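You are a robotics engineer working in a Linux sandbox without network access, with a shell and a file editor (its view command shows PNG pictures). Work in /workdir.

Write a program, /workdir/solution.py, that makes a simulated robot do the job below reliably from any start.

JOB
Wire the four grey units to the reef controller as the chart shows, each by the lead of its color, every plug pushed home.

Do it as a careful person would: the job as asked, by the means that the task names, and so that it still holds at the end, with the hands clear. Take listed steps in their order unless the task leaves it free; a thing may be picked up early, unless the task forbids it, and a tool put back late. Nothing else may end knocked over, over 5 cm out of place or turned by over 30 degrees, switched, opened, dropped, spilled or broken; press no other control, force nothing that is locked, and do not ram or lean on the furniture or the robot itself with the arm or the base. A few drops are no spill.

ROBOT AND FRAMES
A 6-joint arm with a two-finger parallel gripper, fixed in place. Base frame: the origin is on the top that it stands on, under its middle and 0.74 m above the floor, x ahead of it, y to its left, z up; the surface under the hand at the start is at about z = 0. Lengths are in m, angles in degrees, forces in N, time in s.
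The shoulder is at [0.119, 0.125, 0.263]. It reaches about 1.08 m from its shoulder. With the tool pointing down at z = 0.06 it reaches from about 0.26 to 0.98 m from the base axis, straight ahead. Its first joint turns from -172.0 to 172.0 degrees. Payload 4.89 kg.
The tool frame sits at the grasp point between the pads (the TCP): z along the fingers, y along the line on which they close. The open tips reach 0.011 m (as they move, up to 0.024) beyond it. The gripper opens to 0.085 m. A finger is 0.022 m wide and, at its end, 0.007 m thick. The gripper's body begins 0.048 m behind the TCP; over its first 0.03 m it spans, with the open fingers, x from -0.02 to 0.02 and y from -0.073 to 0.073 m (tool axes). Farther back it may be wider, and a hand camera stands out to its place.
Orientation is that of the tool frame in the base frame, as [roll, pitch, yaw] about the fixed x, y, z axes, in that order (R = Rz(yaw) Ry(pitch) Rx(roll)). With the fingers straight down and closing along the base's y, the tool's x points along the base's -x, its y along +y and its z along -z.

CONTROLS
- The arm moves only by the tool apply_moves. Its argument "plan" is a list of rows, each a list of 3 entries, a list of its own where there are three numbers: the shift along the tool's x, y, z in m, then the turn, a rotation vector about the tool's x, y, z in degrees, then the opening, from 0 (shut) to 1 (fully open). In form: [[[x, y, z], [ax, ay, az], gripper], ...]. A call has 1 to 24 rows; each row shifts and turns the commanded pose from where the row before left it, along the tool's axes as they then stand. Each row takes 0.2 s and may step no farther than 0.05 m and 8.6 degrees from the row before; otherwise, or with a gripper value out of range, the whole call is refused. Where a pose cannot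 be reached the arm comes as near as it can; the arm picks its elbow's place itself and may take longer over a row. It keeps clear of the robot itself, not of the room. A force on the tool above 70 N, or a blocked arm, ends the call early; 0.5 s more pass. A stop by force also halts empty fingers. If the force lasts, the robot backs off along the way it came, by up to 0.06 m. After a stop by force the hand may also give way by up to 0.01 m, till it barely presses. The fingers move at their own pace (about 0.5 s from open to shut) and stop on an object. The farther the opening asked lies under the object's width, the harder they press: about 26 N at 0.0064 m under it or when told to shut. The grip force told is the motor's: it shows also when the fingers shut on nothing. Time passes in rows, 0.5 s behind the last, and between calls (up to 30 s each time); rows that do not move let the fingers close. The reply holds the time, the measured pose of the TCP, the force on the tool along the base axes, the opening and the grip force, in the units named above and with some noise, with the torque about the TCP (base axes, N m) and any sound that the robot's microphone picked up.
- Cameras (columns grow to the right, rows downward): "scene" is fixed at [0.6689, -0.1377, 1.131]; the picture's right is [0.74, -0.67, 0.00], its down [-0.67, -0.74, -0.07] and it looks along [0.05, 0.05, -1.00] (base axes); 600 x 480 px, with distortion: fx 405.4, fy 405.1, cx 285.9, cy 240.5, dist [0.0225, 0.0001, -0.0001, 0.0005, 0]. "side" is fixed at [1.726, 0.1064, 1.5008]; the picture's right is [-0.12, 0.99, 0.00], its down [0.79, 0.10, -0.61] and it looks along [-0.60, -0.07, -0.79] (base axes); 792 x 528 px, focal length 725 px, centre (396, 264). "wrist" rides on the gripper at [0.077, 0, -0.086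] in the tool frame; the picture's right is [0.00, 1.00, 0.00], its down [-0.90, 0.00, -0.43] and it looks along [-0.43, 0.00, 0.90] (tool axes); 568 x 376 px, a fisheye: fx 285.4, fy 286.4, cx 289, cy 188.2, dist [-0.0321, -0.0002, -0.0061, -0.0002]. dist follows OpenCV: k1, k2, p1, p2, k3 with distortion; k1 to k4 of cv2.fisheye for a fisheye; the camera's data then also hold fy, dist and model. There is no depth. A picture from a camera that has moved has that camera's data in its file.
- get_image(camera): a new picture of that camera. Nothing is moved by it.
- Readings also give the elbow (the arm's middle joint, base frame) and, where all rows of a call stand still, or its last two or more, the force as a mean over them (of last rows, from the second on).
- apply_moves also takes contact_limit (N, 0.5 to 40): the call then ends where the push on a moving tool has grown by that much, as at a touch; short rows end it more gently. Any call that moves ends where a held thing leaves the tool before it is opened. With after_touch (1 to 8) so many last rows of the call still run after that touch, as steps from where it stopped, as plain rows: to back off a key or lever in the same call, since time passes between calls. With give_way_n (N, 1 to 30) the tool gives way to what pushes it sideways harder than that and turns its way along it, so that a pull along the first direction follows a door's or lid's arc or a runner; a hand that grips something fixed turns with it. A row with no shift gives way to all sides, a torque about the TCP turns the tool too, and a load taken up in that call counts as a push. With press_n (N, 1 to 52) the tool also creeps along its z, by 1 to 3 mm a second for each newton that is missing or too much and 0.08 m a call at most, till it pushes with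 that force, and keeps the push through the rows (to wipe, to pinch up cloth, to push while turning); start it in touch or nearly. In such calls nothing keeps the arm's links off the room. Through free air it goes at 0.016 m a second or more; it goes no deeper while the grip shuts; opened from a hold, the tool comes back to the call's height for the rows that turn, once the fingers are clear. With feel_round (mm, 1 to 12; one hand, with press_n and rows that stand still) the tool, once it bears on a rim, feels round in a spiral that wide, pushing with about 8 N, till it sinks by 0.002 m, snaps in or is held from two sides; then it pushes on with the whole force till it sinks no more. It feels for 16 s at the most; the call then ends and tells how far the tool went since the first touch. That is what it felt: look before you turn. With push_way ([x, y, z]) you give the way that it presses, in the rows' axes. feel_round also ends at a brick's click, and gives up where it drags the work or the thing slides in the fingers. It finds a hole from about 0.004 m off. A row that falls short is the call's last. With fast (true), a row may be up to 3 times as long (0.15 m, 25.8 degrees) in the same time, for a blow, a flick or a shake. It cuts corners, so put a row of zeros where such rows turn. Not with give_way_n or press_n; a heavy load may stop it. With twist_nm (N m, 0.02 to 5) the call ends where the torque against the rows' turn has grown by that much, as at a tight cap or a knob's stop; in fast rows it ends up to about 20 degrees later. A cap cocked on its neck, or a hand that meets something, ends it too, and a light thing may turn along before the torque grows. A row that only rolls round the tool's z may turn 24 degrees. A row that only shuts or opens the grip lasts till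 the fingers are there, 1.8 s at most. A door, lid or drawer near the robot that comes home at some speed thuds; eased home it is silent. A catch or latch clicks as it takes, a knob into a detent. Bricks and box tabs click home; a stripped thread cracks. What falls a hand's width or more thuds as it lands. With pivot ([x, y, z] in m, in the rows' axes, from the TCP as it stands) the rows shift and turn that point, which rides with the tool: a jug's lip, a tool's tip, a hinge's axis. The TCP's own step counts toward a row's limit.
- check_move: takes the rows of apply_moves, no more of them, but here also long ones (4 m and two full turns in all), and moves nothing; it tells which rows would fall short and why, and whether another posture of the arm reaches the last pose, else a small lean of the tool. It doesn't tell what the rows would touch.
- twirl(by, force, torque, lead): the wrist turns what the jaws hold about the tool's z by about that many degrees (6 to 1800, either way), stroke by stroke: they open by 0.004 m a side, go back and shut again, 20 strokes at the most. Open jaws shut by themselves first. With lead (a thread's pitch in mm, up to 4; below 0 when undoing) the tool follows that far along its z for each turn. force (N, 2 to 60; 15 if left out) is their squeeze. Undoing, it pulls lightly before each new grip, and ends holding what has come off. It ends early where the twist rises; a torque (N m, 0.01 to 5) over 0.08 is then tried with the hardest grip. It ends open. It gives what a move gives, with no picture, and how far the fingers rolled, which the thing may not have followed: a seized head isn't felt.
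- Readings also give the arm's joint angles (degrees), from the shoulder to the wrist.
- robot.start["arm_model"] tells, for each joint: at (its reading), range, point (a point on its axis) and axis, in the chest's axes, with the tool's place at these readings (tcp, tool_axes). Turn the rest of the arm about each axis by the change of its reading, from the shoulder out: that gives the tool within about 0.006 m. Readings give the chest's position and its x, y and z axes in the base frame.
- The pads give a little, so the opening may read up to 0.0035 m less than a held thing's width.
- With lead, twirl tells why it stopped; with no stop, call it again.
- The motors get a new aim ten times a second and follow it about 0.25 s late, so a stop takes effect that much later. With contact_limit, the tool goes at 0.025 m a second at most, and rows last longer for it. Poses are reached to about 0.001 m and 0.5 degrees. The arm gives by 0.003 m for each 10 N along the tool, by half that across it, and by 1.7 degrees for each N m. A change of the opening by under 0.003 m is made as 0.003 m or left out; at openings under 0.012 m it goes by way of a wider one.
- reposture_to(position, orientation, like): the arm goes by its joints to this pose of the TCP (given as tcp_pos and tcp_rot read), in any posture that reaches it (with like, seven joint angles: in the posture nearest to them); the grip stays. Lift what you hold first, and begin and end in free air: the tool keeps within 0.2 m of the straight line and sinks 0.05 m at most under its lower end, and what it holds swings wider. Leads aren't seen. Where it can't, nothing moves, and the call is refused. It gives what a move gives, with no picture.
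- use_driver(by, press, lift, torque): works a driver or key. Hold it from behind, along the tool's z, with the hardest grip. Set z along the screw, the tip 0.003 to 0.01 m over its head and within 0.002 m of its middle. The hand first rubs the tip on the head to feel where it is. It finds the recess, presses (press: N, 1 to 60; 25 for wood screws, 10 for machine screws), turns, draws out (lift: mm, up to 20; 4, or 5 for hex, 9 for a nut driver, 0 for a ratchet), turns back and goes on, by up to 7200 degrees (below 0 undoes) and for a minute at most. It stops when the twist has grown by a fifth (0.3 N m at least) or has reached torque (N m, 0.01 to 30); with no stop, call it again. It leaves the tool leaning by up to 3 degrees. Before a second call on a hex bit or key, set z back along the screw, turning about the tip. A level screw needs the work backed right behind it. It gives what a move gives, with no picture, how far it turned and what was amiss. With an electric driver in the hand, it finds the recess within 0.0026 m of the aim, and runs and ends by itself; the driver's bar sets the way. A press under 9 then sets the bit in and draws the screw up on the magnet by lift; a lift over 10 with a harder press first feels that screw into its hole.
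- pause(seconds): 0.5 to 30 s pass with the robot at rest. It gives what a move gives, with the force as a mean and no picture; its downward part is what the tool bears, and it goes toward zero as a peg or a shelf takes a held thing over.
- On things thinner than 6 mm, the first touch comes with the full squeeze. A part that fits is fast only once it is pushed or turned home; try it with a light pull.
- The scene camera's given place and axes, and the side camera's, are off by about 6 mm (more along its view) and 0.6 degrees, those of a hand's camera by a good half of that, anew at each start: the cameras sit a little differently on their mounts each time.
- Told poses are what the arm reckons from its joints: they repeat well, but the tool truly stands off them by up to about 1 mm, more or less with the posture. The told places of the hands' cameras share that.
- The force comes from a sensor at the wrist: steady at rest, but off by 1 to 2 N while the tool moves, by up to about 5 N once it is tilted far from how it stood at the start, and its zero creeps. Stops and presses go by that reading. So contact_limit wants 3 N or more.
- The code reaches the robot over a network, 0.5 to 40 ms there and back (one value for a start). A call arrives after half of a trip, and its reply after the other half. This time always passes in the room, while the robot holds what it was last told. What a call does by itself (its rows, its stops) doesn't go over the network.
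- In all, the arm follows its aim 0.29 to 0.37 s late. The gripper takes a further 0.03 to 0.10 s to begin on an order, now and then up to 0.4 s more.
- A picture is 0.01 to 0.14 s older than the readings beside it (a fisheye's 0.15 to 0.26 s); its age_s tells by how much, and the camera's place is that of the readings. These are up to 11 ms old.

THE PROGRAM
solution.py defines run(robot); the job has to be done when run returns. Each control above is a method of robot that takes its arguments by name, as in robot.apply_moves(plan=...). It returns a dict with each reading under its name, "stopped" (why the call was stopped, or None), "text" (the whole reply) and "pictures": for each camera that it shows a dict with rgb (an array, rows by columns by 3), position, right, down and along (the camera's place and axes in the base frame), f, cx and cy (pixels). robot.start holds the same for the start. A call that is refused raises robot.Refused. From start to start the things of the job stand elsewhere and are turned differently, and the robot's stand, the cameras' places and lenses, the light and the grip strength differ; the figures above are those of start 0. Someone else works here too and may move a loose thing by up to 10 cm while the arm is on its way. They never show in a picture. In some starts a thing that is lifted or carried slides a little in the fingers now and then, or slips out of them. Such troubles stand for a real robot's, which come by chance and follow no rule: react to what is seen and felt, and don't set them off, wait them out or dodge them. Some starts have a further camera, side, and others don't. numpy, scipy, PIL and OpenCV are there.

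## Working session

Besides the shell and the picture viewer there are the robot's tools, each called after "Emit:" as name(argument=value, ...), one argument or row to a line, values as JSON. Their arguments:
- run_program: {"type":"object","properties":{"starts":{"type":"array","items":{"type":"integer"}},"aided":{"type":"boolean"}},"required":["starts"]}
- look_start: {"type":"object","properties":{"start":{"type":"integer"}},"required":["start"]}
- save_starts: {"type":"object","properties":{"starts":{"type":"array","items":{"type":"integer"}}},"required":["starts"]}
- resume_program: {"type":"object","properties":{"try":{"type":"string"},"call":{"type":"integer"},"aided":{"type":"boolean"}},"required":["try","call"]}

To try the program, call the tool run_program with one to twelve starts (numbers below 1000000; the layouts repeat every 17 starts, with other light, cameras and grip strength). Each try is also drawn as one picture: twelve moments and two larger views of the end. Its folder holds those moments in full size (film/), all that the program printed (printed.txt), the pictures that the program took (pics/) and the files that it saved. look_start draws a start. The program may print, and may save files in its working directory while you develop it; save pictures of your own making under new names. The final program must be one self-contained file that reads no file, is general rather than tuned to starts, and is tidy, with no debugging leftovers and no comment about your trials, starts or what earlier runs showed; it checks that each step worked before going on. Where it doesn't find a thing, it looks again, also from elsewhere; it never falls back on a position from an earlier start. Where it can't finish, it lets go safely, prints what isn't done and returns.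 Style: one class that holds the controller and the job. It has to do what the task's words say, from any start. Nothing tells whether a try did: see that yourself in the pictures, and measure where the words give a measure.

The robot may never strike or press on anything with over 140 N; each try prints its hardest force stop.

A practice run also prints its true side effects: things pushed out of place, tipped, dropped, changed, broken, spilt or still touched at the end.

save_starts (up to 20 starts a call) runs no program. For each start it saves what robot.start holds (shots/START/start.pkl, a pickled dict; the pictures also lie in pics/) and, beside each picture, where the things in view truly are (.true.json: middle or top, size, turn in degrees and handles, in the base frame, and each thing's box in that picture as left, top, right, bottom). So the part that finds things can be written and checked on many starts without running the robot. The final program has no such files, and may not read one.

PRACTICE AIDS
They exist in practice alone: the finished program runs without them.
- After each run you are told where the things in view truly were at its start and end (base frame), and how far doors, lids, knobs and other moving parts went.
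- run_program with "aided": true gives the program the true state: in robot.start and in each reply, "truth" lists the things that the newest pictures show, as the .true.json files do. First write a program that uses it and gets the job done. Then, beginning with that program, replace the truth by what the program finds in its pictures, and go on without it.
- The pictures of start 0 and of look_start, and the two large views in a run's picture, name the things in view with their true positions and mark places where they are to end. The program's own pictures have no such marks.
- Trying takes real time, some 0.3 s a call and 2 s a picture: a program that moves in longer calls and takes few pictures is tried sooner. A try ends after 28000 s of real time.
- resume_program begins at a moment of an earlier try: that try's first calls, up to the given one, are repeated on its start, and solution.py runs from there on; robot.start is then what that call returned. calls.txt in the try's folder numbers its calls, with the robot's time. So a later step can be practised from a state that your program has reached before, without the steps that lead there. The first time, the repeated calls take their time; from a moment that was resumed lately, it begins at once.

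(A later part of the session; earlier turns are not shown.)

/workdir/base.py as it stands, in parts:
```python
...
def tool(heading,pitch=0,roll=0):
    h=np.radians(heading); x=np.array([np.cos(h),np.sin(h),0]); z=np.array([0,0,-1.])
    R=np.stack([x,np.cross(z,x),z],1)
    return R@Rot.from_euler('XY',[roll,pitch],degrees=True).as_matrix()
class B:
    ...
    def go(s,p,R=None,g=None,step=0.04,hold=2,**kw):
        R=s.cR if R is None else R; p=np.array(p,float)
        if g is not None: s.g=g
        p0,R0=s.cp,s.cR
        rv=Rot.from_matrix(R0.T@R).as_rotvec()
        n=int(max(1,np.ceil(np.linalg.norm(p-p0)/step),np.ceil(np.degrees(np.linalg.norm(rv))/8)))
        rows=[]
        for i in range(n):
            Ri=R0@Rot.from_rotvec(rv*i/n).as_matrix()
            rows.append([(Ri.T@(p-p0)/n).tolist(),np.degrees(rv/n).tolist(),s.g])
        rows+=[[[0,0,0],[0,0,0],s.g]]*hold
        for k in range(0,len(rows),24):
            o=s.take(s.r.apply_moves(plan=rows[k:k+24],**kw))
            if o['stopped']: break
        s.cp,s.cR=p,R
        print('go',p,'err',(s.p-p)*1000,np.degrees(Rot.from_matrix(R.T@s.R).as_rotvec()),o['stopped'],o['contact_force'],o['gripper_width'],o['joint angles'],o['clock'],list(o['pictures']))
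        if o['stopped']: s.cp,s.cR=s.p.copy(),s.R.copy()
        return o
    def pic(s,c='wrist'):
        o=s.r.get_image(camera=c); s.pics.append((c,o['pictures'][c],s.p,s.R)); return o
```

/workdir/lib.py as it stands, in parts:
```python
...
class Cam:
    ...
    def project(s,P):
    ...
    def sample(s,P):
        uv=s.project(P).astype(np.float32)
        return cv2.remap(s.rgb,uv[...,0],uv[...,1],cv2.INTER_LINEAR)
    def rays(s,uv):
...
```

```bash
cd /workdir; ls runs/002_start1 runs/002_start1/pics | head -70; head -30 runs/002_start1/printed.txt; head -8 runs/002_start1/calls.txt | cut -c1-200
cat >> lib.py <<'EOF'
def sheet(ims,w,path='/workdir/v/a.png',scale=1):
    ims=list(ims); H=max(i.shape[0] for i in ims); W=max(i.shape[1] for i in ims)
    ims=[np.pad(i if i.ndim==3 else np.dstack([i]*3),((0,H-i.shape[0]),(0,W-i.shape[1]),(0,0))) for i in ims]
    while len(ims)%w: ims.append(ims[0]*0)
    im=np.vstack([np.hstack(ims[j:j+w]) for j in range(0,len(ims),w)])
    if scale!=1: im=cv2.resize(im,None,fx=scale,fy=scale,interpolation=cv2.INTER_CUBIC if scale>1 else cv2.INTER_AREA)
    cv2.imwrite(path,im[:,:,::-1])
EOF
python3 -c "
from lib import *
P=pickle.load(open('runs/002_start1/pics1.pkl','rb'))
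sheet([P[i][1]['rgb'] for i in [0,1,3,5,6,7,8,10,11,12,13,14]],3)
"
```

```text
runs/002_start1:
calls.txt
film
film.png
pics
pics1.pkl
printed.txt
solution.py

runs/002_start1/pics:
000_scene.json
000_scene.png
000_side.json
000_side.png
000_wrist.json
000_wrist.png
002_wrist.json
002_wrist.png
005_wrist.json
005_wrist.png
007_wrist.json
007_wrist.png
009_wrist.json
009_wrist.png
011_wrist.json
011_wrist.png
014_wrist.json
014_wrist.png
016_wrist.json
016_wrist.png
018_wrist.json
018_wrist.png
021_wrist.json
021_wrist.png
023_wrist.json
023_wrist.png
025_wrist.json
025_wrist.png
028_wrist.json
028_wrist.png
030_wrist.json
030_wrist.png
032_wrist.json
032_wrist.png
035_wrist.json
035_wrist.png
036_scene.json
036_scene.png
037_side.json
037_side.png
go [ 0.6387 -0.1217  0.35  ] err [ 0.39  0.01 -0.1 ] [-0.1002 -0.0998 -0.2001] None [-0.3, 0.4, 0.6] 0.0851 [-25.0, 12.7, 0.0, 90.0, 102.8, 89.9, 19.8] 3.1 []
clock: 3.1
tcp_pos: [0.6391, -0.1217, 0.3499]
tcp_rot: [179.9, 0.1, 135.2]
contact_force: [-0.3, 0.4, 0.6]
mean force: [-0.18, -0.47, 0.1]
torque: [-0.07, -0.05, -0.01]
gripper_width: 0.0851
finger_force: 0.1
joint angles: [-25.0, 12.7, 0.0, 90.0, 102.8, 89.9, 19.8]
elbow: [0.1469, -0.033, 0.6781]
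joints allow a turn about the tool's z of: [150.0, -190.0]
chest position: [-0.0, -0.0, 0.2632]
chest axes: [[1.0, 0.0, 0.0], [0.0, 1.0, 0.0], [0.0, 0.0, 1.0]]
taken ['stopped', 'text', 'taken', 'truth', 'pictures']
go [ 0.8013 -0.0015  0.09  ] err [-4.043 -7.597 16.2  ] [ 0.1603 -3.5    -0.1197] stopped in row 10: the arm was blocked (upper arm on something outside); the commanded pose is now the measured one [0.6, -0.3, 0.9] 0.0851 [-18.0, 77.7, 0.0, 15.6, 44.9, 69.3, 17.4] 5.7 []
go [ 0.7306 -0.0722  0.09  ] err [-0.633 -0.387  0.1  ] [ 0. -0.  0.] None [1.4, -0.6, 1.4] 0.0851 [-23.9, 67.4, 0.0, 40.0, 54.3, 72.8, 12.5] 7.3 []
go [ 0.6599 -0.1429  0.09  ] err [-0.323  0.223 -0.4  ] [ 0. -0.  0.] None [1.4, -0.2, 1.4] 0.0851 [-30.7, 59.8, 0.0, 55.4, 61.1, 78.3, 8.3] 9.0 []
go [ 0.5892 -0.2136  0.09  ] err [-0.213  0.633  0.3  ] [ 0. -0.  0.] None [1.4, -0.7, 1.1] 0.0851 [-38.0, 54.9, 0.0, 65.2, 65.3, 84.3, 4.0] 10.6 []
go [ 0.5185 -0.2843  0.09  ] err [-0.003  0.243 -0.2  ] [ 0. -0.  0.] None [1.5, -0.5, 1.5] 0.0851 [-45.9, 52.1, 0.0, 71.0, 68.1, 90.7, -0.5] 12.3 []
go [ 0.4973 -0.2207  0.06  ] err [0.01  0.604 0.3  ] [-0.1233  0.1001 -0.064 ] None [0.6, -1.0, 1.3] 0.0851 [-43.3, 45.7, 0.0, 87.4, 83.0, 88.6, 1.0] 13.7 []
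go [ 0.6175 -0.1005  0.06  ] err [-0.397  0.697 -0.1  ] [-0.1233  0.1001 -0.064 ] None [0.9, -0.7, 1.2] 0.0851 [-29.2, 51.8, 0.0, 75.0, 77.9, 77.9, 10.2] 15.8 []
go [0.7377 0.0197 0.06  ] err [-0.104  0.59   0.1  ] [-0.1233  0.1001 -0.064 ] None [0.6, -0.8, 1.2] 0.0851 [-17.3, 63.6, 0.0, 51.2, 68.2, 69.0, 18.6] 17.8 []
go [0.6882 0.0692 0.15  ] err [-0.607  0.193 -0.2  ] [ 0.0156 -0.0998  0.1814] None [0.4, -0.5, 0.3] 0.0851 [-11.3, 36.9, 0.0, 83.4, 99.2, 76.5, 31.4] 19.7 []
go [ 0.568 -0.051  0.15 ] err [ 0.2  0.4 -0.1] [ 0.0156 -0.0998  0.1814] None [0.2, -0.3, 0.3] 0.0851 [-25.0, 24.5, 0.0, 103.3, 104.2, 81.7, 18.5] 21.8 []
go [ 0.4478 -0.1712  0.15  ] err [ 0.307 -0.093 -0.1  ] [ 0.0156 -0.0998  0.1814] None [0.1, -0.4, 0.4] 0.0851 [-42.8, 16.2, 0.0, 115.3, 106.6, 89.1, 2.2] 23.8 []
go [ 0.3  -0.27  0.15] err [0.1 0.4 0.6] [ 0.0659 -0.0999  0.0941] None [0.4, 0.0, -0.2] 0.0851 [-65.3, 6.5, 0.0, 128.0, 115.8, 96.8, -19.1] 25.9 []
go [ 0.29 -0.26  0.07] err [-0.2  0.2  0.2] [ 0.1002  0.1999 -0.1002] None [0.3, 0.3, -0.1] 0.034 [-71.1, 11.3, 0.0, 148.2, 159.5, 90.2, -36.2] 27.5 []
go [ 0.29 -0.26  0.07] err [-0.2  0.2  0.2] [ 0.1002  0.1999 -0.1002] None [0.2, 0.0, 0.5] 0.0 [-71.1, 11.4, 0.0, 148.2, 159.5, 90.2, -36.2] 29.2 []
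would fall short: row 1 (row 1: the arm would meet the robot's body; short by 0.124 m and 0.0 degrees; no clear posture reaches the last pose from here)
1 3.1 s apply_moves
2 3.1 s get_image
3 5.7 s apply_moves
4 5.7 s get_image
5 7.3 s apply_moves
6 7.3 s get_image
7 9.0 s apply_moves
8 9.0 s get_image
```

View /workdir/v/a.png

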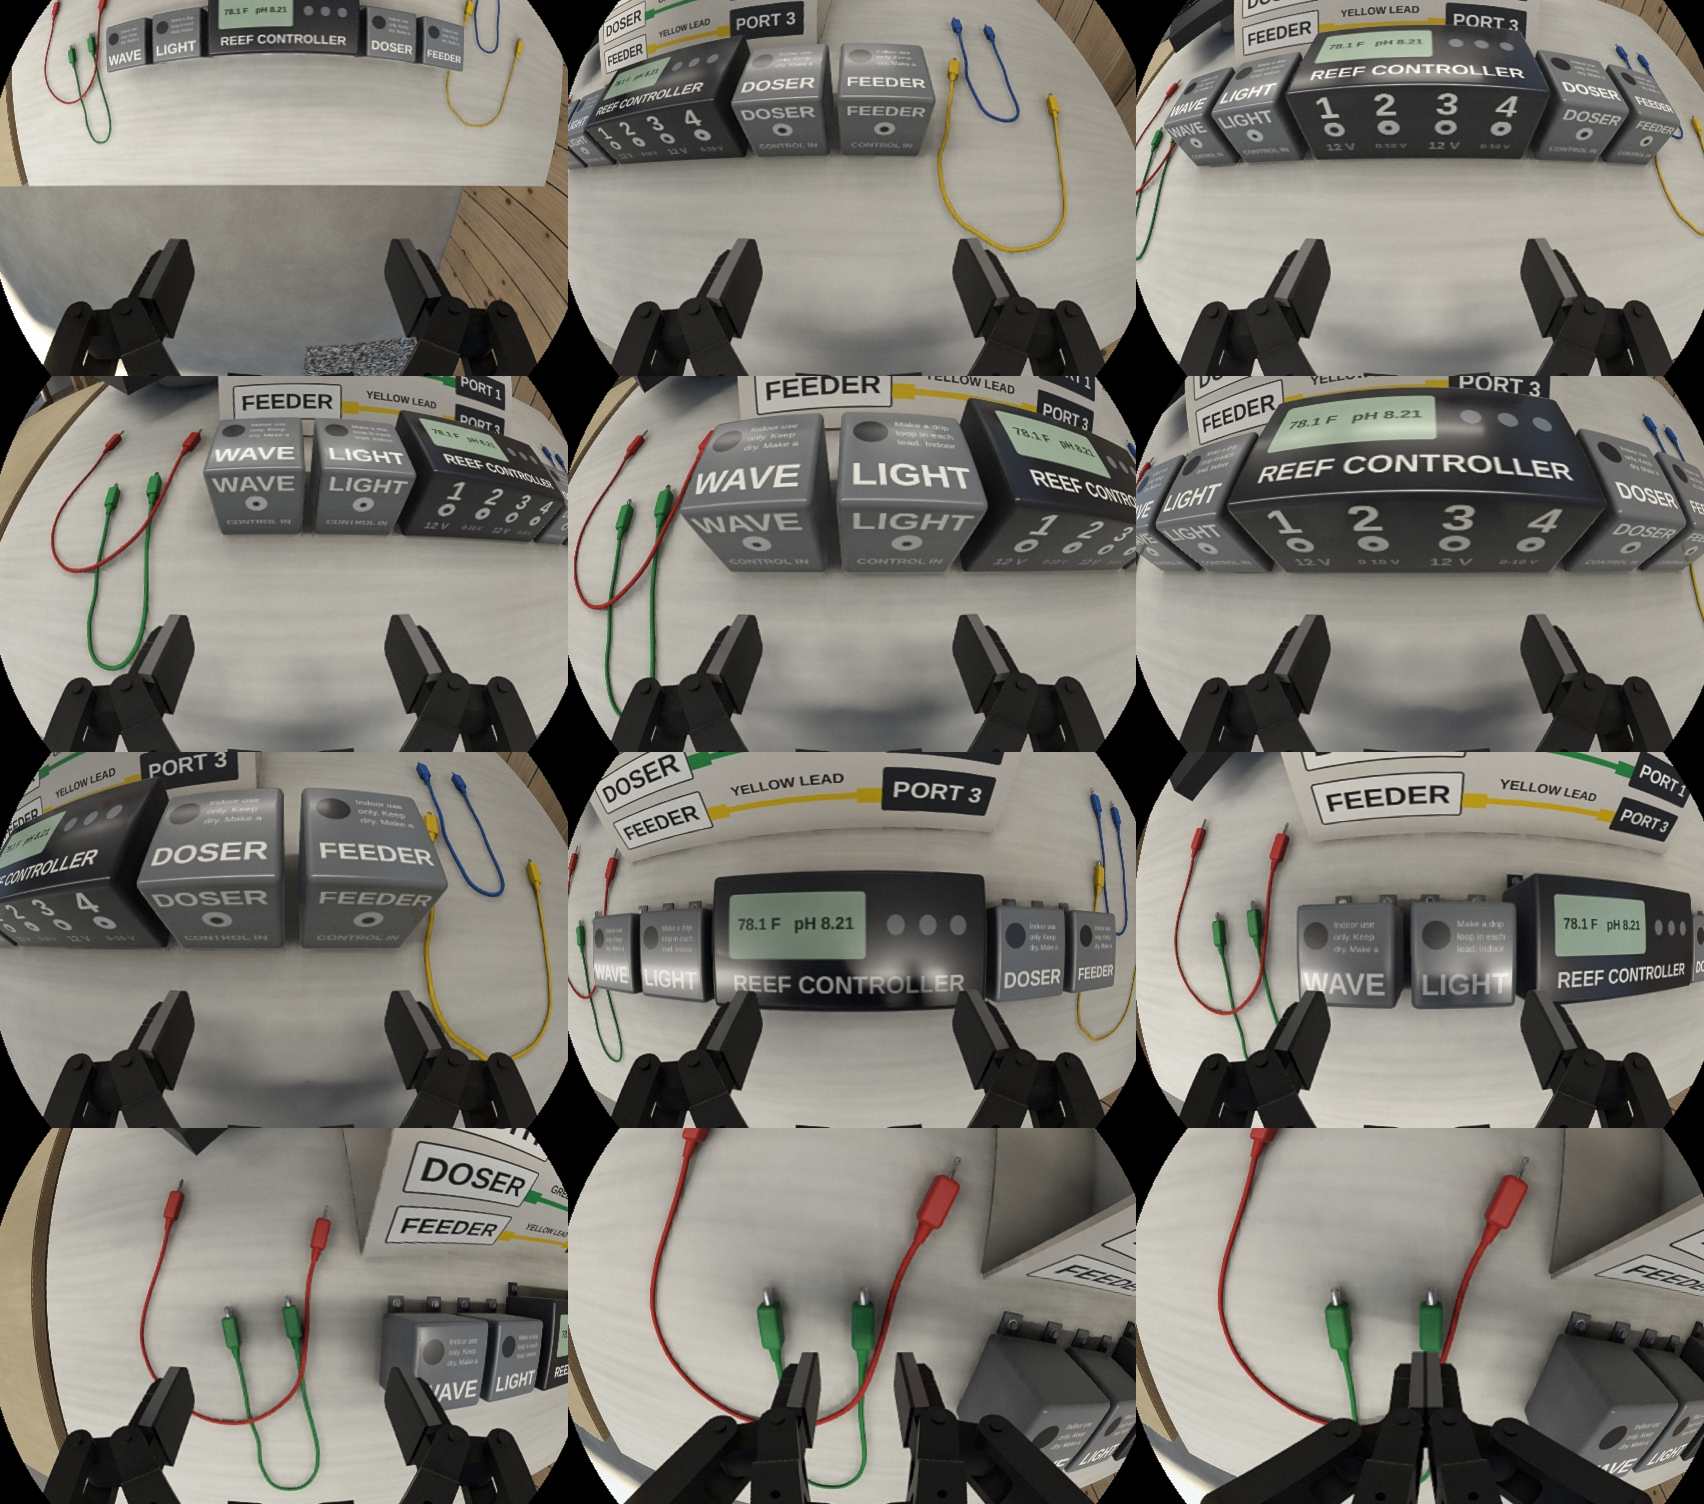

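```bash
cd /workdir; cat > t1.py <<'EOF'
from lib import *
from scipy.optimize import least_squares
np.set_printoptions(precision=4,suppress=True,linewidth=200)
P=pickle.load(open('runs/002_start1/pics1.pkl','rb'))
cams=[Cam(p[1]) for p in P]
def tri(obs):
    A=np.zeros((3,3));b=np.zeros(3)
    for i,uv in obs:
        d=cams[i].rays(uv); M=np.eye(3)-np.outer(d,d); A+=M;b+=M@cams[i].pos
    return np.linalg.solve(A,b)
a=tri([(5,(256,127)),(6,(188,168)),(3,(66,143))]); b=tri([(1,(316,129)),(8,(365,168)),(3,(494,143))]);print(a,b)
C=(a+b)/2; C[2]=0; e=b-a; e[2]=0; e/=np.linalg.norm(e); Z=np.array([0,0,1.]); n=np.cross(e,Z)
S,H=np.meshgrid(np.arange(-.27,.27,.0003),np.arange(.085,-.005,-.0003))
G=C+S[...,None]*e+H[...,None]*Z
sheet([cams[i].sample(G) for i in [1,3,5,7]],1)
print(C,e)
for p,c in zip(P[:12],cams): print((c.pos-p[2])@p[3], (p[3].T@c.R)[:,2])
EOF
python3 t1.py
```

```text
[ 0.415  -0.2182  0.0357] [0.7205 0.102  0.0196]
[ 0.5678 -0.0581  0.    ] [0.6904 0.7234 0.    ]
[ 0.0756 -0.0006 -0.086 ] [-0.4294  0.0007  0.9031]
[ 0.076  -0.0004 -0.0859] [-0.4293  0.0004  0.9032]
[ 0.0759 -0.0002 -0.0855] [-0.43    0.0012  0.9028]
[ 0.0759 -0.0001 -0.086 ] [-0.43    0.0009  0.9029]
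[ 0.0758 -0.0006 -0.0858] [-0.4303  0.0008  0.9027]
[ 0.0757 -0.0003 -0.0856] [-0.4299  0.0006  0.9029]
[ 0.0758 -0.0003 -0.086 ] [-0.4301  0.      0.9028]
[ 0.0759 -0.0002 -0.0859] [-0.43   -0.0003  0.9028]
[ 0.0755 -0.0003 -0.0858] [-0.4299 -0.      0.9029]
[ 0.0755 -0.0005 -0.086 ] [-0.4297  0.0008  0.903 ]
[ 0.0759 -0.0003 -0.0857] [-0.429   0.0005  0.9033]
[ 0.0758 -0.0002 -0.086 ] [-0.4292  0.0004  0.9032]
```

View /workdir/v/a.png

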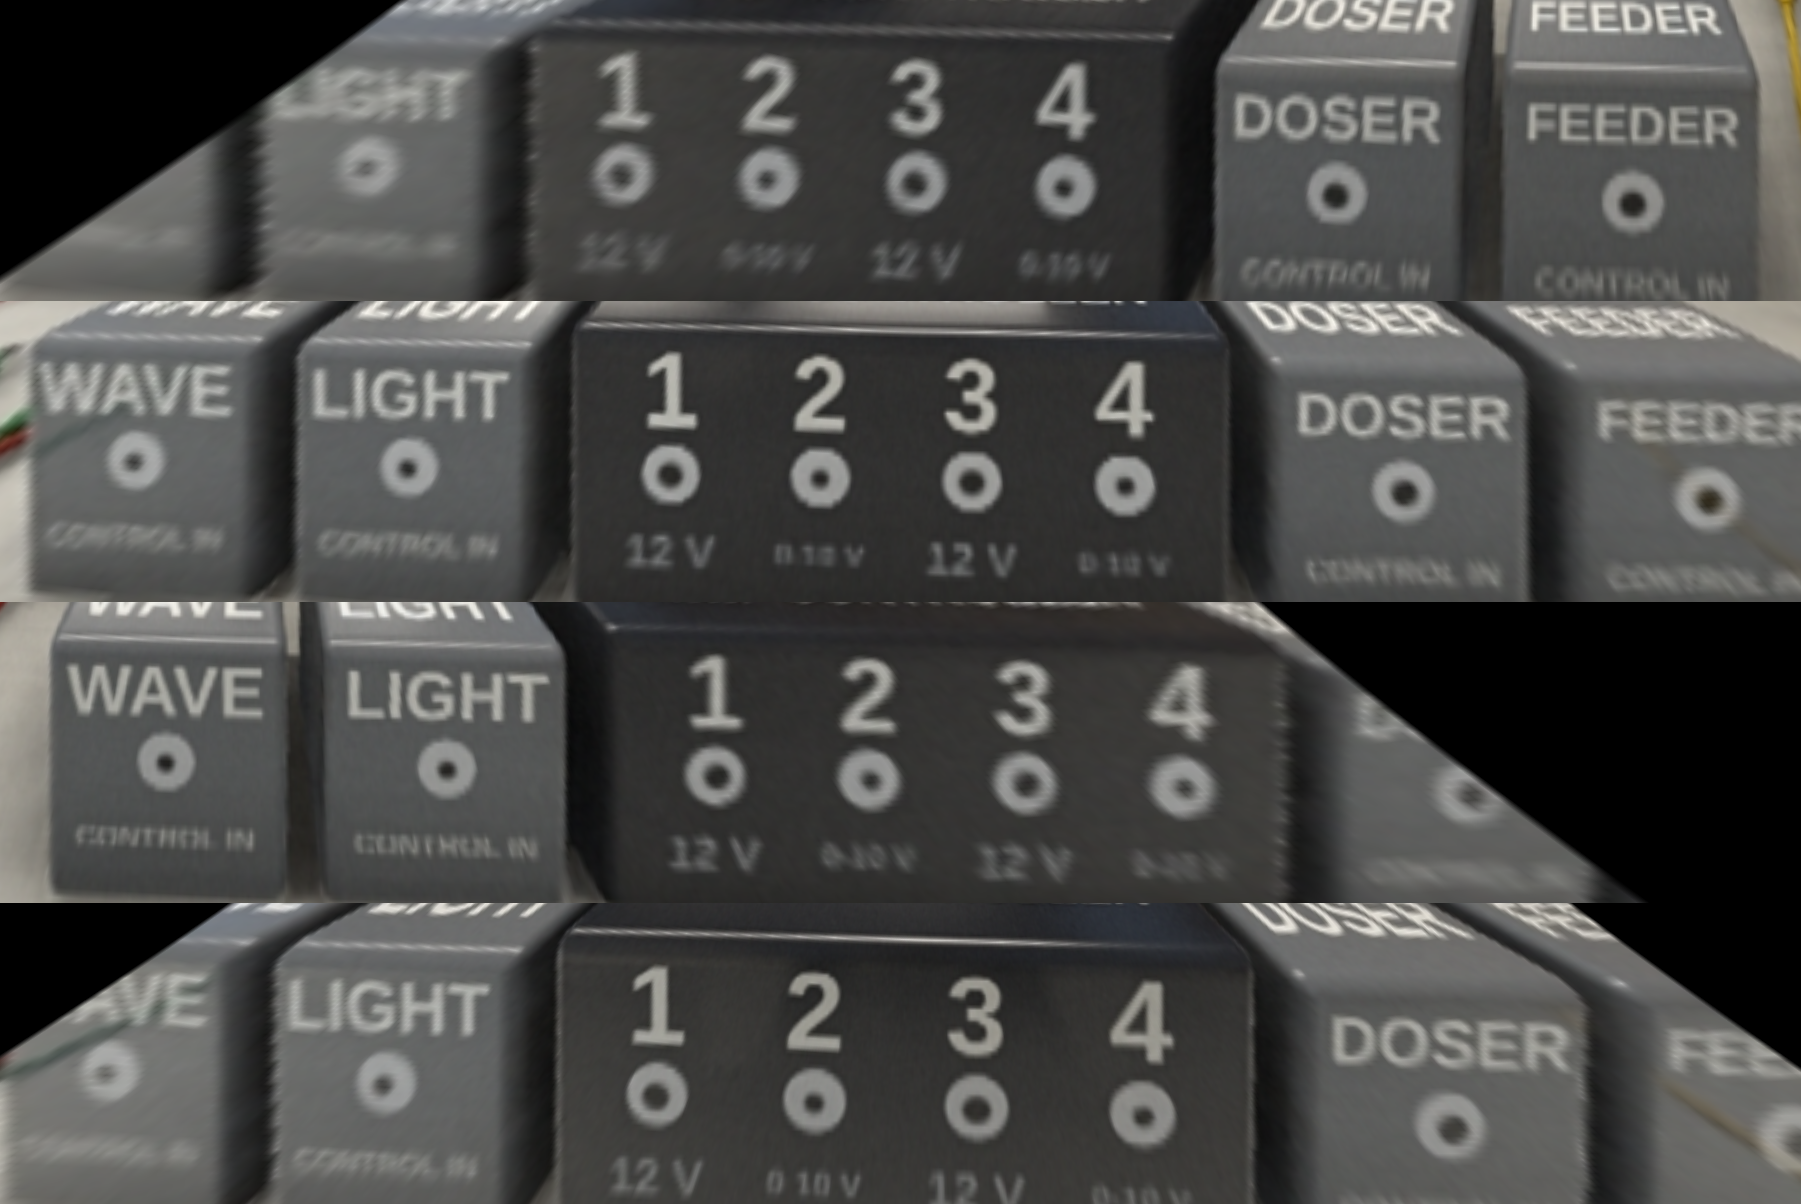

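```bash
cd /workdir; cat > t2.py <<'EOF'
from lib import *
from scipy.optimize import least_squares
import copy
np.set_printoptions(precision=4,suppress=True,linewidth=200)
P=pickle.load(open('runs/002_start1/pics1.pkl','rb'))
cams=[Cam(p[1]) for p in P]
Z=np.array([0,0,1.]); e=np.array([.7071,.7071,0])
def ring(cam,X,e,R=0.008,search=0.012):
    px=0.00025; n=int((search+R*1.35)/px); g=np.arange(-n,n+1)*px
    S,H=np.meshgrid(g,-g); G=X+S[...,None]*e+H[...,None]*Z
    im=cam.sample(G).astype(np.float32).mean(2)
    m=int(R*1.35/px); r=np.hypot(S,H)[n-m:n+m+1,n-m:n+m+1]
    t=cv2.GaussianBlur(((r<R)&(r>0.003)).astype(np.float32),(0,0),3)
    sc=cv2.matchTemplate(im,t,cv2.TM_CCOEFF_NORMED); j,i=np.unravel_index(sc[1:-1,1:-1].argmax(),(sc.shape[0]-2,)*2); j+=1;i+=1
    di=0.5*(sc[j,i-1]-sc[j,i+1])/(sc[j,i-1]-2*sc[j,i]+sc[j,i+1]-1e-9); dj=0.5*(sc[j-1,i]-sc[j+1,i])/(sc[j-1,i]-2*sc[j,i]+sc[j+1,i]-1e-9)
    Y=X+(i+di+m-n)*px*e-(j+dj+m-n)*px*Z
    return cam.project(Y),sc[j,i]
s0=np.array([-.215,-.138,-.063,-.021,.021,.063,.138,.215])
X=np.array([0.415,-0.2182,0.0357])+(s0-s0[0])[:,None]*e
cal=np.zeros(6)
def cc(c,cal):
    d=copy.copy(c); d.pos=c.pos+c.R@cal[:3]; d.R=c.R@Rot.from_rotvec(cal[3:]).as_matrix(); return d
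for it in range(3):
    obs=[]
    for i in range(2,9):
        for k in range(8):
            c=cc(cams[i],cal); uv,s=ring(c,X[k],e)
            if s>0.85 and abs(uv[0]-289)<240: obs.append((i,k,uv,s))
    def res(x):
        Y=x[6:].reshape(8,3); return np.concatenate([cc(cams[i],x[:6]).project(Y[k])-uv for i,k,uv,s in obs]+[x[:3]/0.003*.3,x[3:6]/0.006*.3])
    r=least_squares(res,np.r_[cal,X.ravel()]); cal=r.x[:6]; X=r.x[6:].reshape(8,3)
    print(len(obs),np.std(r.fun),cal)
e=X[-1]-X[0]; e[2]=0; e/=np.linalg.norm(e); n=np.cross(e,Z); C=X.mean(0); C[2]=0
print(C,np.degrees(np.arctan2(e[1],e[0])));print(((X-C)@np.stack([e,n,Z],1)).T*1000)
print(np.round(r.fun[:-6].reshape(-1,2).T,1))
print(np.sqrt(np.diag(np.linalg.inv(r.jac.T@r.jac)))[:9]*0.3)
ims=[]
for i,z in [(10,0.08),(11,0.07),(9,0.07)]:
    S,H=np.meshgrid(np.arange(-.3,.3,.0005),np.arange(-.11,.02,.0005)); im=cc(cams[i],cal).sample(C+S[...,None]*e+H[...,None]*n+z*Z)
    im[::20,::20]=(255,0,0); im[220,:]=(0,255,0); im[:,600]=(0,255,0); ims.append(im)
S,H=np.meshgrid(np.arange(-.3,.3,.0005),np.arange(.1,-.01,-.0005)); im=cc(cams[3],cal).sample(C+S[...,None]*e+H[...,None]*Z); im[::20,::20]=(255,0,0); im[200]=(0,255,0); ims.append(im)
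sheet(ims,1)
pickle.dump((C,e,cal),open('row1.pkl','wb'))
EOF
python3 t2.py
```

```text
30 0.10796990156660116 [ 0.     -0.0011  0.0013  0.0059  0.0034  0.0017]
33 0.1229881844364058 [-0.     -0.0022  0.0006  0.0068  0.0035  0.0017]
33 0.1220074942195912 [-0.     -0.0021  0.0006  0.0068  0.0035  0.0017]
[1.9919 1.3616 0.    ] 128.6556693348729
[[  -251.0028   -242.2137   -234.0192   -229.4095   -224.6686   -220.1329 -21945.8364  23347.2829]
 [ -2215.1747  -2135.5265  -2060.9997  -2019.147   -1977.2771  -1935.4632  14558.7629  -2215.1747]
 [    45.3975     45.4703     45.4761     45.5368     45.3489     45.4743  19990.9073  11936.4451]]
[[-0.1 -0.1 -0.1  0.2  0.2 -0.   0.  -0.1 -0.1 -0.1 -0.1  0.2  0.2  0.2  0.2  0.   0.1 -0.   0.1  0.1  0.1 -0.  -0.1 -0.2 -0.2 -0.2  0.   0.   0.   0.  -0.  -0.2 -0.1]
 [-0.  -0.1 -0.   0.1  0.1 -0.  -0.  -0.  -0.   0.   0.   0.   0.1  0.1  0.1  0.1  0.1 -0.2 -0.2 -0.2 -0.1 -0.1  0.1 -0.  -0.1 -0.1  0.1  0.1  0.1 -0.   0.  -0.1 -0.1]]Traceback (most recent call last):
  File "/workdir/t2.py", line 36, in <module>
    print(np.sqrt(np.diag(np.linalg.inv(r.jac.T@r.jac)))[:9]*0.3)
                          ~~~~~~~~~~~~~^^^^^^^^^^^^^^^
    ainv = _umath_linalg.inv(a, signature=signature)
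    raise LinAlgError("Singular matrix")
numpy.linalg.LinAlgError: Singular matrix
```

View /workdir/v/a.png

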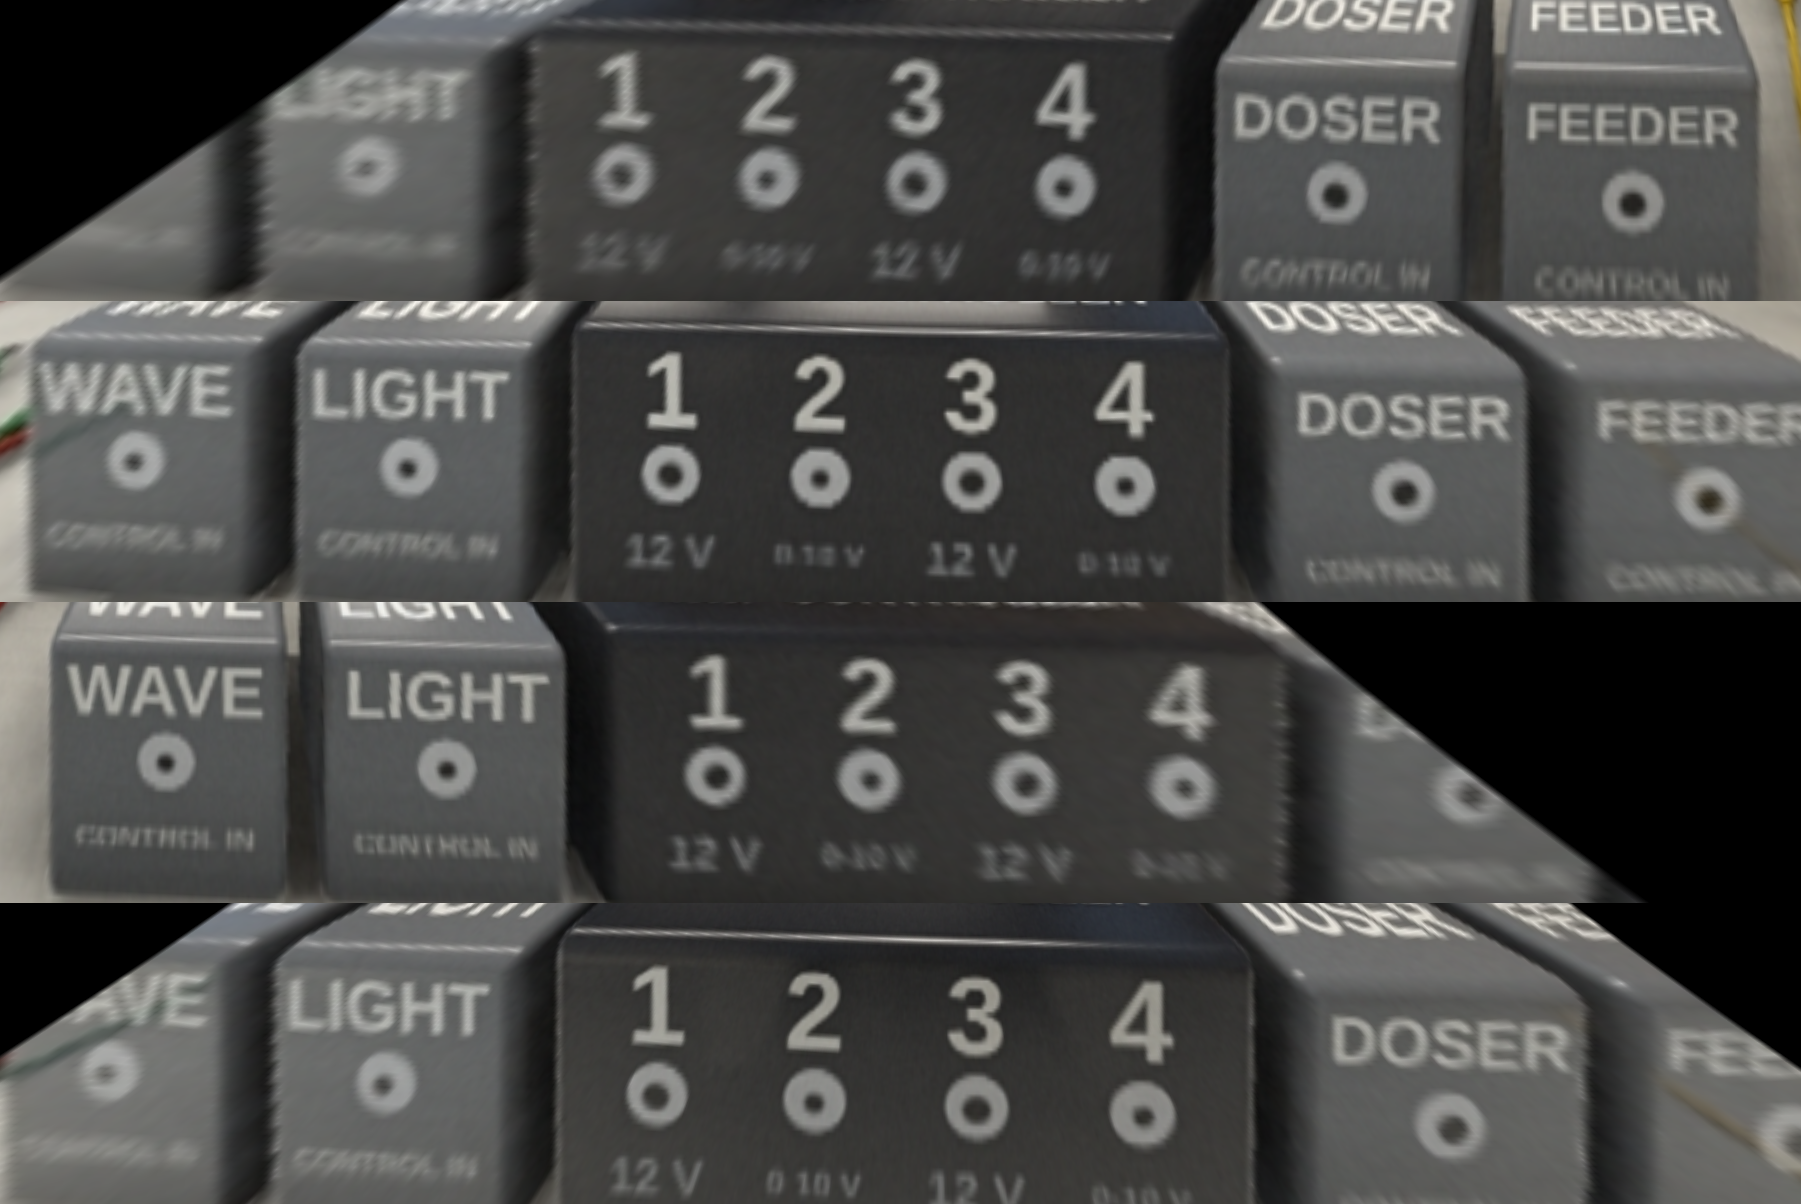

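```bash
cd /workdir; python3 - <<'EOF'
s=open('t2.py').read()
s=s.replace("    print(len(obs),np.std(r.fun),cal)","    print(len(obs),np.std(r.fun),cal)\n    if it==0: e=(X[5]-X[0]); e/=np.linalg.norm(e); X[6]=X[5]+0.075*e; X[7]=X[5]+0.155*e")
open('t2.py','w').write(s)
EOF
python3 t2.py
```

```text
30 0.10796990156660116 [ 0.     -0.0011  0.0013  0.0059  0.0034  0.0017]
41 0.11517571445194782 [-0.     -0.0022  0.0006  0.0068  0.0036  0.0018]
41 0.11440311907885169 [-0.     -0.0022  0.0006  0.0068  0.0036  0.0018]
[ 0.5733 -0.064   0.    ] 44.86344299214393
[[-218.1721 -138.037   -63.0592  -20.9542   21.1831   63.2424  138.1504  217.6465]
 [   0.2171    0.0952    0.0141   -0.0394   -0.2296   -0.2164   -0.058     0.2171]
 [  45.4497   45.5253   45.5373   45.6012   45.406    45.5344   46.0062   46.5575]]
[[-0.1 -0.1 -0.1  0.2  0.2  0.1  0.  -0.   0.  -0.1 -0.1 -0.1 -0.1 -0.1 -0.   0.2  0.2  0.2  0.2  0.   0.1  0.1 -0.   0.1  0.1  0.1 -0.  -0.1 -0.2 -0.2 -0.2  0.   0.1  0.   0.1 -0.  -0.  -0.2 -0.1
  -0.1 -0. ]
 [-0.  -0.1 -0.   0.1  0.1  0.  -0.  -0.  -0.  -0.  -0.   0.   0.  -0.  -0.   0.   0.1  0.1  0.1  0.1  0.1  0.1 -0.2 -0.2 -0.2 -0.1 -0.1  0.1 -0.  -0.1 -0.1  0.2  0.1  0.1 -0.   0.   0.  -0.1 -0.1
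  -0.1  0. ]]
[0.003  0.0021 0.0021 0.0031 0.0008 0.0004 0.0026 0.0026 0.002 ]
```

View /workdir/v/a.png

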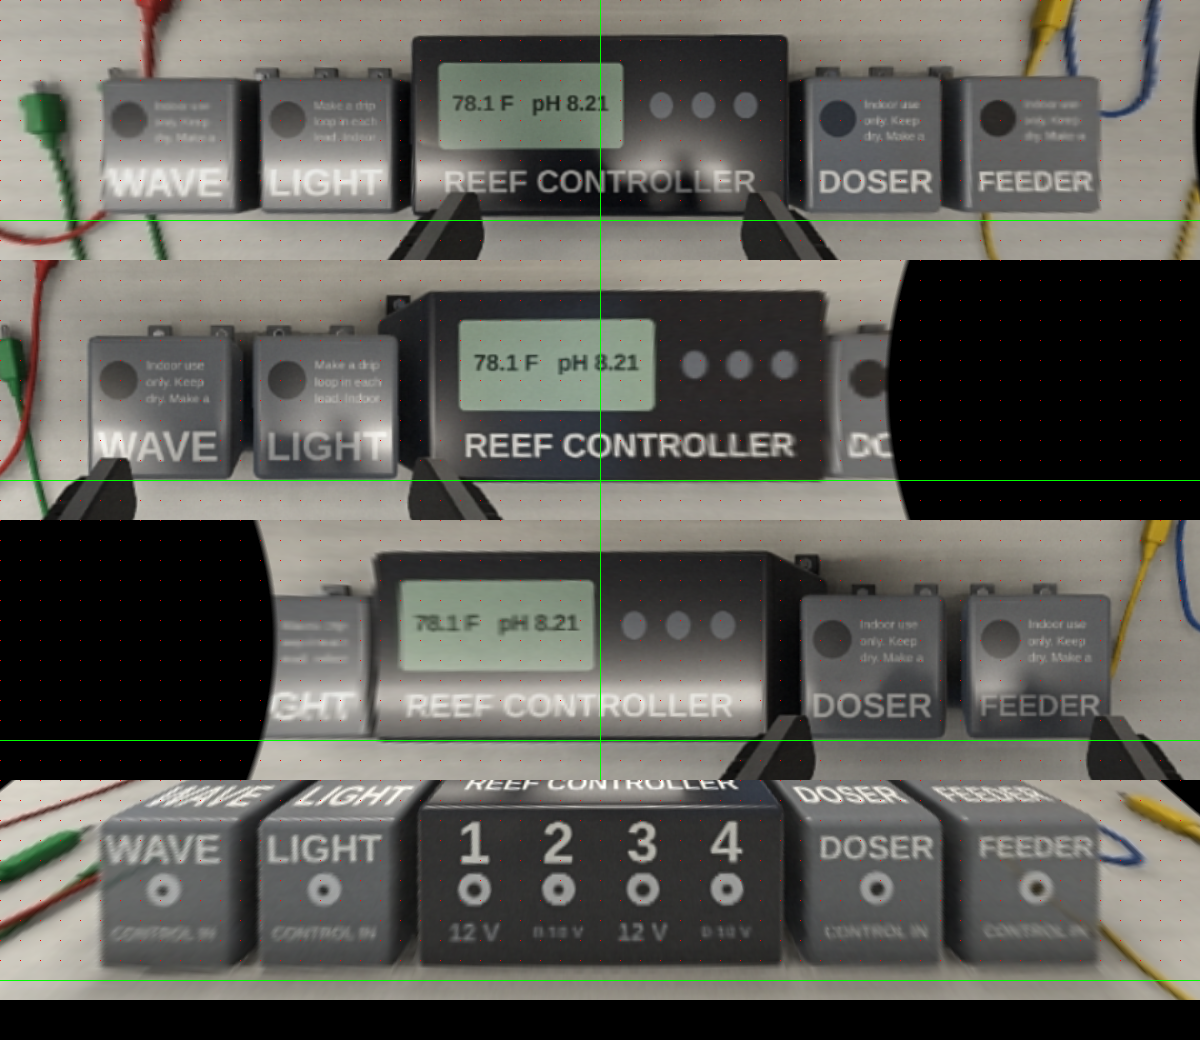

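```bash
cd /workdir; cat base.py > solution.py; cat >> solution.py <<'EOF'
def run(robot):
    b=B(robot)
    a=np.radians(44.86); C=np.array([0.5733,-0.064,0]); e=np.array([np.cos(a),np.sin(a),0]); Z=np.array([0,0,1.]); n=np.cross(e,Z)
    b.go(C+0.1*n+0.35*Z,tool(135))
    for sx,nn,z,h,p in [(-0.1,0.2,0.06,135,30),(-0.1,0.15,0.06,75,20),(-0.1,0.1,0.06,45,0),(-0.05,0.04,0.08,-10,0),(-0.1,0.15,0.06,195,20),(-0.1,0.1,0.06,225,0),(-0.1,0.04,0.08,290,0),(-0.15,0.12,0.06,135,55)]:
        b.go(C+sx*e+nn*n+z*Z,tool(h,p)); b.pic()
        if h==-10: b.go(C+sx*e+0.1*n+0.1*Z,tool(100,0))
    b.go(C-0.2*e+0.12*n+0.15*Z,tool(135,0))
    P=np.array([0.26,-0.301,0])
    b.go(P+0.15*Z,tool(145),g=0.35)
    b.go(P+0.05*Z-tool(145)[:,0]*0.07,tool(145)); b.pic()
    b.go(P+0.035*Z,tool(145)); b.pic()
    o=b.go(P+0.01*Z,tool(145),step=0.002,contact_limit=4); print(o['text'])
    b.go(P+0.026*Z,tool(145)); b.pic()
    b.go(P+0.026*Z,tool(145),g=0); b.pic()
    b.go(P+0.1*Z,tool(145)); b.pic()
    b.go(C-0.3*e+0.15*n+0.1*Z,tool(134.86)); b.pic();b.pic('side')
    b.go(C+0.138*e+0.15*n+0.1*Z,tool(134.86)); b.pic();b.pic('side')
    b.go(C+0.138*e+0.06*n+0.062*Z,tool(134.86)); b.pic()
    pickle.dump(b.pics,open('pics1.pkl','wb'))
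EOF
sed -i "s/,list(o\['pictures'\]))/)/" base.py solution.py
```

```text
(no output)
```

Emit:
run_program(
  starts=[1],
  aided=true,
)

```text
start 1: the program ran to its end; ended at 52 s after 39 calls; force stops 0; side effects: rc green a is still touched; picture: runs/003_start1/film.png
truly, at the start (base frame, m): red control lead middle [0.261, -0.325, 0.004]; red plug middle [0.134, -0.256, 0.007], turned 31.0 degrees; red plug middle [0.253, -0.183, 0.007], turned 31.0 degrees; blue control lead middle [0.739, 0.282, 0.003]; blue plug middle [0.648, 0.349, 0.007], turned 39.0 degrees; blue plug middle [0.69, 0.384, 0.007], turned 39.0 degrees; green control lead middle [0.363, -0.341, 0.003]; green plug middle [0.26, -0.301, 0.007], turned 55.0 degrees; green plug middle [0.291, -0.257, 0.007], turned 55.0 degrees; yellow control lead middle [0.827, 0.168, 0.003]; yellow plug middle [0.706, 0.244, 0.007], turned 28.0 degrees; yellow plug middle [0.829, 0.311, 0.007], turned 28.0 degrees; wiring chart middle [0.346, 0.081, 0.133], turned 42.0 degrees
truly, at the end (base frame, m): red control lead middle [0.836, -0.171, -0.104]; red plug middle [0.808, -0.282, -0.292], turned -176.0 degrees; red plug middle [0.725, -0.17, 0.008], turned 127.0 degrees; blue control lead middle [0.739, 0.282, 0.003]; blue plug middle [0.648, 0.349, 0.007], turned 39.0 degrees; blue plug middle [0.69, 0.384, 0.007], turned 39.0 degrees; green control lead middle [0.8, -0.092, 0.011]; green plug middle [0.713, -0.009, 0.043], turned 45.0 degrees; green plug middle [0.747, -0.175, 0.007], turned 149.0 degrees; yellow control lead middle [0.827, 0.168, 0.003]; yellow plug middle [0.706, 0.244, 0.007], turned 28.0 degrees; yellow plug middle [0.829, 0.311, 0.007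], turned 28.0 degrees; wiring chart middle [0.37, 0.031, 0.133], turned 54.0 degrees
4] 0.0851 [-42.3, 55.9, 0.0, 68.4, 69.3, 88.0, 1.4] 30.5
go [ 0.5162 -0.2901  0.15  ] err [ 0.6213  0.4353 -1.    ] [-0.3     0.2     0.0005] None [0.3, -0.1, -0.3] 0.0851 [-46.8, 19.6, 0.0, 114.4, 133.8, 89.8, -1.9] 33.0
go [ 0.26  -0.301  0.15 ] err [ 1.   0.4 -1.1] [-0.1999  0.1002 -0.0998] None [0.2, 0.4, -0.1] 0.03 [-78.0, -2.7, 0.0, 141.8, 138.9, 89.9, -43.1] 35.4
go [ 0.3173 -0.3412  0.05  ] err [ 0.4594  0.3504 -0.9   ] [-0.1999  0.1002 -0.0998] None [-0.3, 0.1, 0.1] 0.03 [-71.2, 22.4, 0.0, 136.0, 158.2, 89.9, -36.3] 37.2
go [ 0.26  -0.301  0.035] err [ 0.8  0.8 -0.5] [-0.1999  0.1002 -0.0998] None [0.1, 0.1, 0.1] 0.03 [-78.0, 21.0, 0.0, 146.6, 167.4, 90.0, -43.1] 38.7
go [ 0.26  -0.301  0.01 ] err [ 0.9  0.5 13.7] [-0.0999  0.1001 -0.0999] stopped in row 8: the force on the tool changed by as much as was asked; the commanded pose now lies on the row's line, as far along as the tool got [0.2, 0.0, 0.5] 0.03 [-78.0, 23.6, 0.0, 146.7, 170.1, 90.0, -43.1] 40.8
clock: 40.8
tcp_pos: [0.2609, -0.3005, 0.0237]
tcp_rot: [179.9, -0.1, 145.1]
contact_force: [0.2, 0.0, 0.5]
torque: [-0.02, 0.02, 0.0]
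gripper_width: 0.03
finger_force: 0.1
joint angles: [-78.0, 23.6, 0.0, 146.7, 170.1, 90.0, -43.1]
elbow: [0.102, -0.165, 0.6519]
joints allow a turn about the tool's z of: [210.0, -130.0]
chest position: [-0.0, -0.0, 0.2632]
chest axes: [[1.0, 0.0, 0.0], [0.0, 1.0, 0.0], [0.0, 0.0, 1.0]]
stopped in row 8: the force on the tool changed by as much as was asked; the commanded pose now lies on the row's line, as far along as the tool got
go [ 0.26  -0.301  0.026] err [ 0.2 -0.1 -0.5] [-0.1999  0.1002 -0.0998] None [-0.2, 0.3, -0.3] 0.03 [-78.2, 23.1, 0.0, 146.6, 169.6, 90.0, -43.3] 42.1
go [ 0.26  -0.301  0.026] err [ 0.2 -0.1 -0.5] [-0.1999  0.1002 -0.0998] None [-0.1, 0.1, -0.3] 0.0132 [-78.2, 23.1, 0.0, 146.6, 169.6, 90.0, -43.3] 43.5
go [ 0.26  -0.301  0.1  ] err [-0.4  0.5  0.1] [-0.1999  0.1002 -0.0998] None [0.3, 0.0, -0.8] 0.0132 [-78.3, 6.2, 0.0, 144.8, 150.8, 90.0, -43.4] 45.0
go [ 0.4665 -0.3819  0.1   ] err [0.2432 0.1379 0.    ] [-0.0998  0.2001 -0.1398] None [-0.5, 0.2, 0.0] 0.0132 [-57.1, 26.7, 0.0, 113.4, 139.8, 90.0, -12.1] 47.2
go [ 0.7769 -0.073   0.1   ] err [-0.0254  0.0829 -0.2   ] [-0.0996  0.3001 -0.1397] None [-0.1, 0.0, -0.3] 0.0129 [-16.6, 43.3, 0.0, 82.7, 125.8, 89.8, 28.4] 50.5
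go [ 0.7134 -0.0092  0.062 ] err [-0.4415 -0.2121  0.5   ] [-0.0998  0.2001 -0.1398] None [0.2, -0.3, 0.0] 0.0129 [-12.8, 39.6, 0.0, 97.1, 136.6, 89.8, 32.3] 52.2
```

```bash
cd /workdir; head -12 runs/003_start1/printed.txt | cut -c1-260; python3 -c "
from lib import *
P=pickle.load(open('runs/003_start1/pics1.pkl','rb'))
print(len(P))
sheet([cv2.resize(P[i][1]['rgb'],(568,376),interpolation=cv2.INTER_AREA) for i in [8,9,10,11,12,13,14,15,16,17,3,5]],3)
"
```

```text
go [ 0.6438 -0.1349  0.35  ] err [-0.0377 -0.7168 -0.6   ] [0.0999 0.1001 0.0999] None [0.1, 0.1, 0.5] 0.0851 [-26.0, 13.9, 0.0, 88.5, 102.2, 90.1, 19.1] 3.1
go [ 0.6435 -0.2763  0.06  ] err [-0.3921 -0.1958 -0.4   ] [0.  0.1 0. ] None [0.2, -0.1, 0.6] 0.0851 [-38.6, 51.2, 0.0, 71.2, 92.5, 86.7, 5.6] 5.9
go [ 0.6082 -0.2409  0.06  ] err [-0.1233  0.4626  0.1   ] [ 0.1342 -0.0001 -0.094 ] None [-0.3, 0.3, 0.7] 0.0851 [-43.9, 36.4, 0.0, 103.7, 129.9, 72.6, 59.4] 8.6
go [ 0.573  -0.2054  0.06  ] err [0.6456 0.5209 0.1   ] [ 0.2001 -0.0998  0.1002] None [0.4, -0.1, -0.2] 0.0851 [-35.8, 30.9, 0.0, 115.1, 145.9, 90.1, 99.3] 10.6
go [ 0.5661 -0.1276  0.08  ] err [0.0265 0.5221 0.    ] [-0.2    -0.0002  0.1   ] None [0.3, 0.2, 0.0] 0.0851 [-28.9, 25.7, 0.0, 120.1, 145.8, 90.2, 161.2] 13.1
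go [ 0.6084 -0.1702  0.1   ] err [ 0.0039  0.8521 -0.7   ] [ 0.0001  0.1    -0.1   ] None [-0.1, 0.5, 0.0] 0.0851 [-30.7, 28.3, 0.0, 110.8, 139.0, 90.0, 49.2] 16.9
go [ 0.6082 -0.2409  0.06  ] err [ 0.5767  1.2626 -0.4   ] [-0.1     0.1     0.0001] None [0.9, -0.9, -0.5] 0.0851 [-30.8, 40.5, 0.0, 94.0, 120.0, 104.2, -43.9] 20.6
go [ 0.573  -0.2054  0.06  ] err [ 0.1456  0.8209 -0.3   ] [-0.2998  0.2003 -0.0995] None [0.2, 0.0, 0.1] 0.0851 [-35.7, 30.9, 0.0, 115.1, 145.8, 90.1, -80.8] 22.6
go [ 0.5306 -0.1629  0.08  ] err [-0.3318  0.591  -0.2   ] [ 0.1    -0.0002 -0.2   ] None [0.0, 0.1, 0.1] 0.0851 [-34.7, 23.5, 0.0, 124.2, 147.7, 89.9, -145.0] 25.5
go [ 0.5516 -0.2549  0.06  ] err [ 0.0796  0.3664 -0.4   ] [ 0.2277  0.0002 -0.2294] None [1.0, -0.1, 1.4] 0.0851 [-42.3, 55.9, 0.0, 68.4, 69.3, 88.0, 1.4] 30.5
go [ 0.5162 -0.2901  0.15  ] err [ 0.6213  0.4353 -1.    ] [-0.3     0.2     0.0005] None [0.3, -0.1, -0.3] 0.0851 [-46.8, 19.6, 0.0, 114.4, 133.8, 89.8, -1.9] 33.0
go [ 0.26  -0.301  0.15 ] err [ 1.   0.4 -1.1] [-0.1999  0.1002 -0.0998] None [0.2, 0.4, -0.1] 0.03 [-78.0, -2.7, 0.0, 141.8, 138.9, 89.9, -43.1] 35.4
18
```

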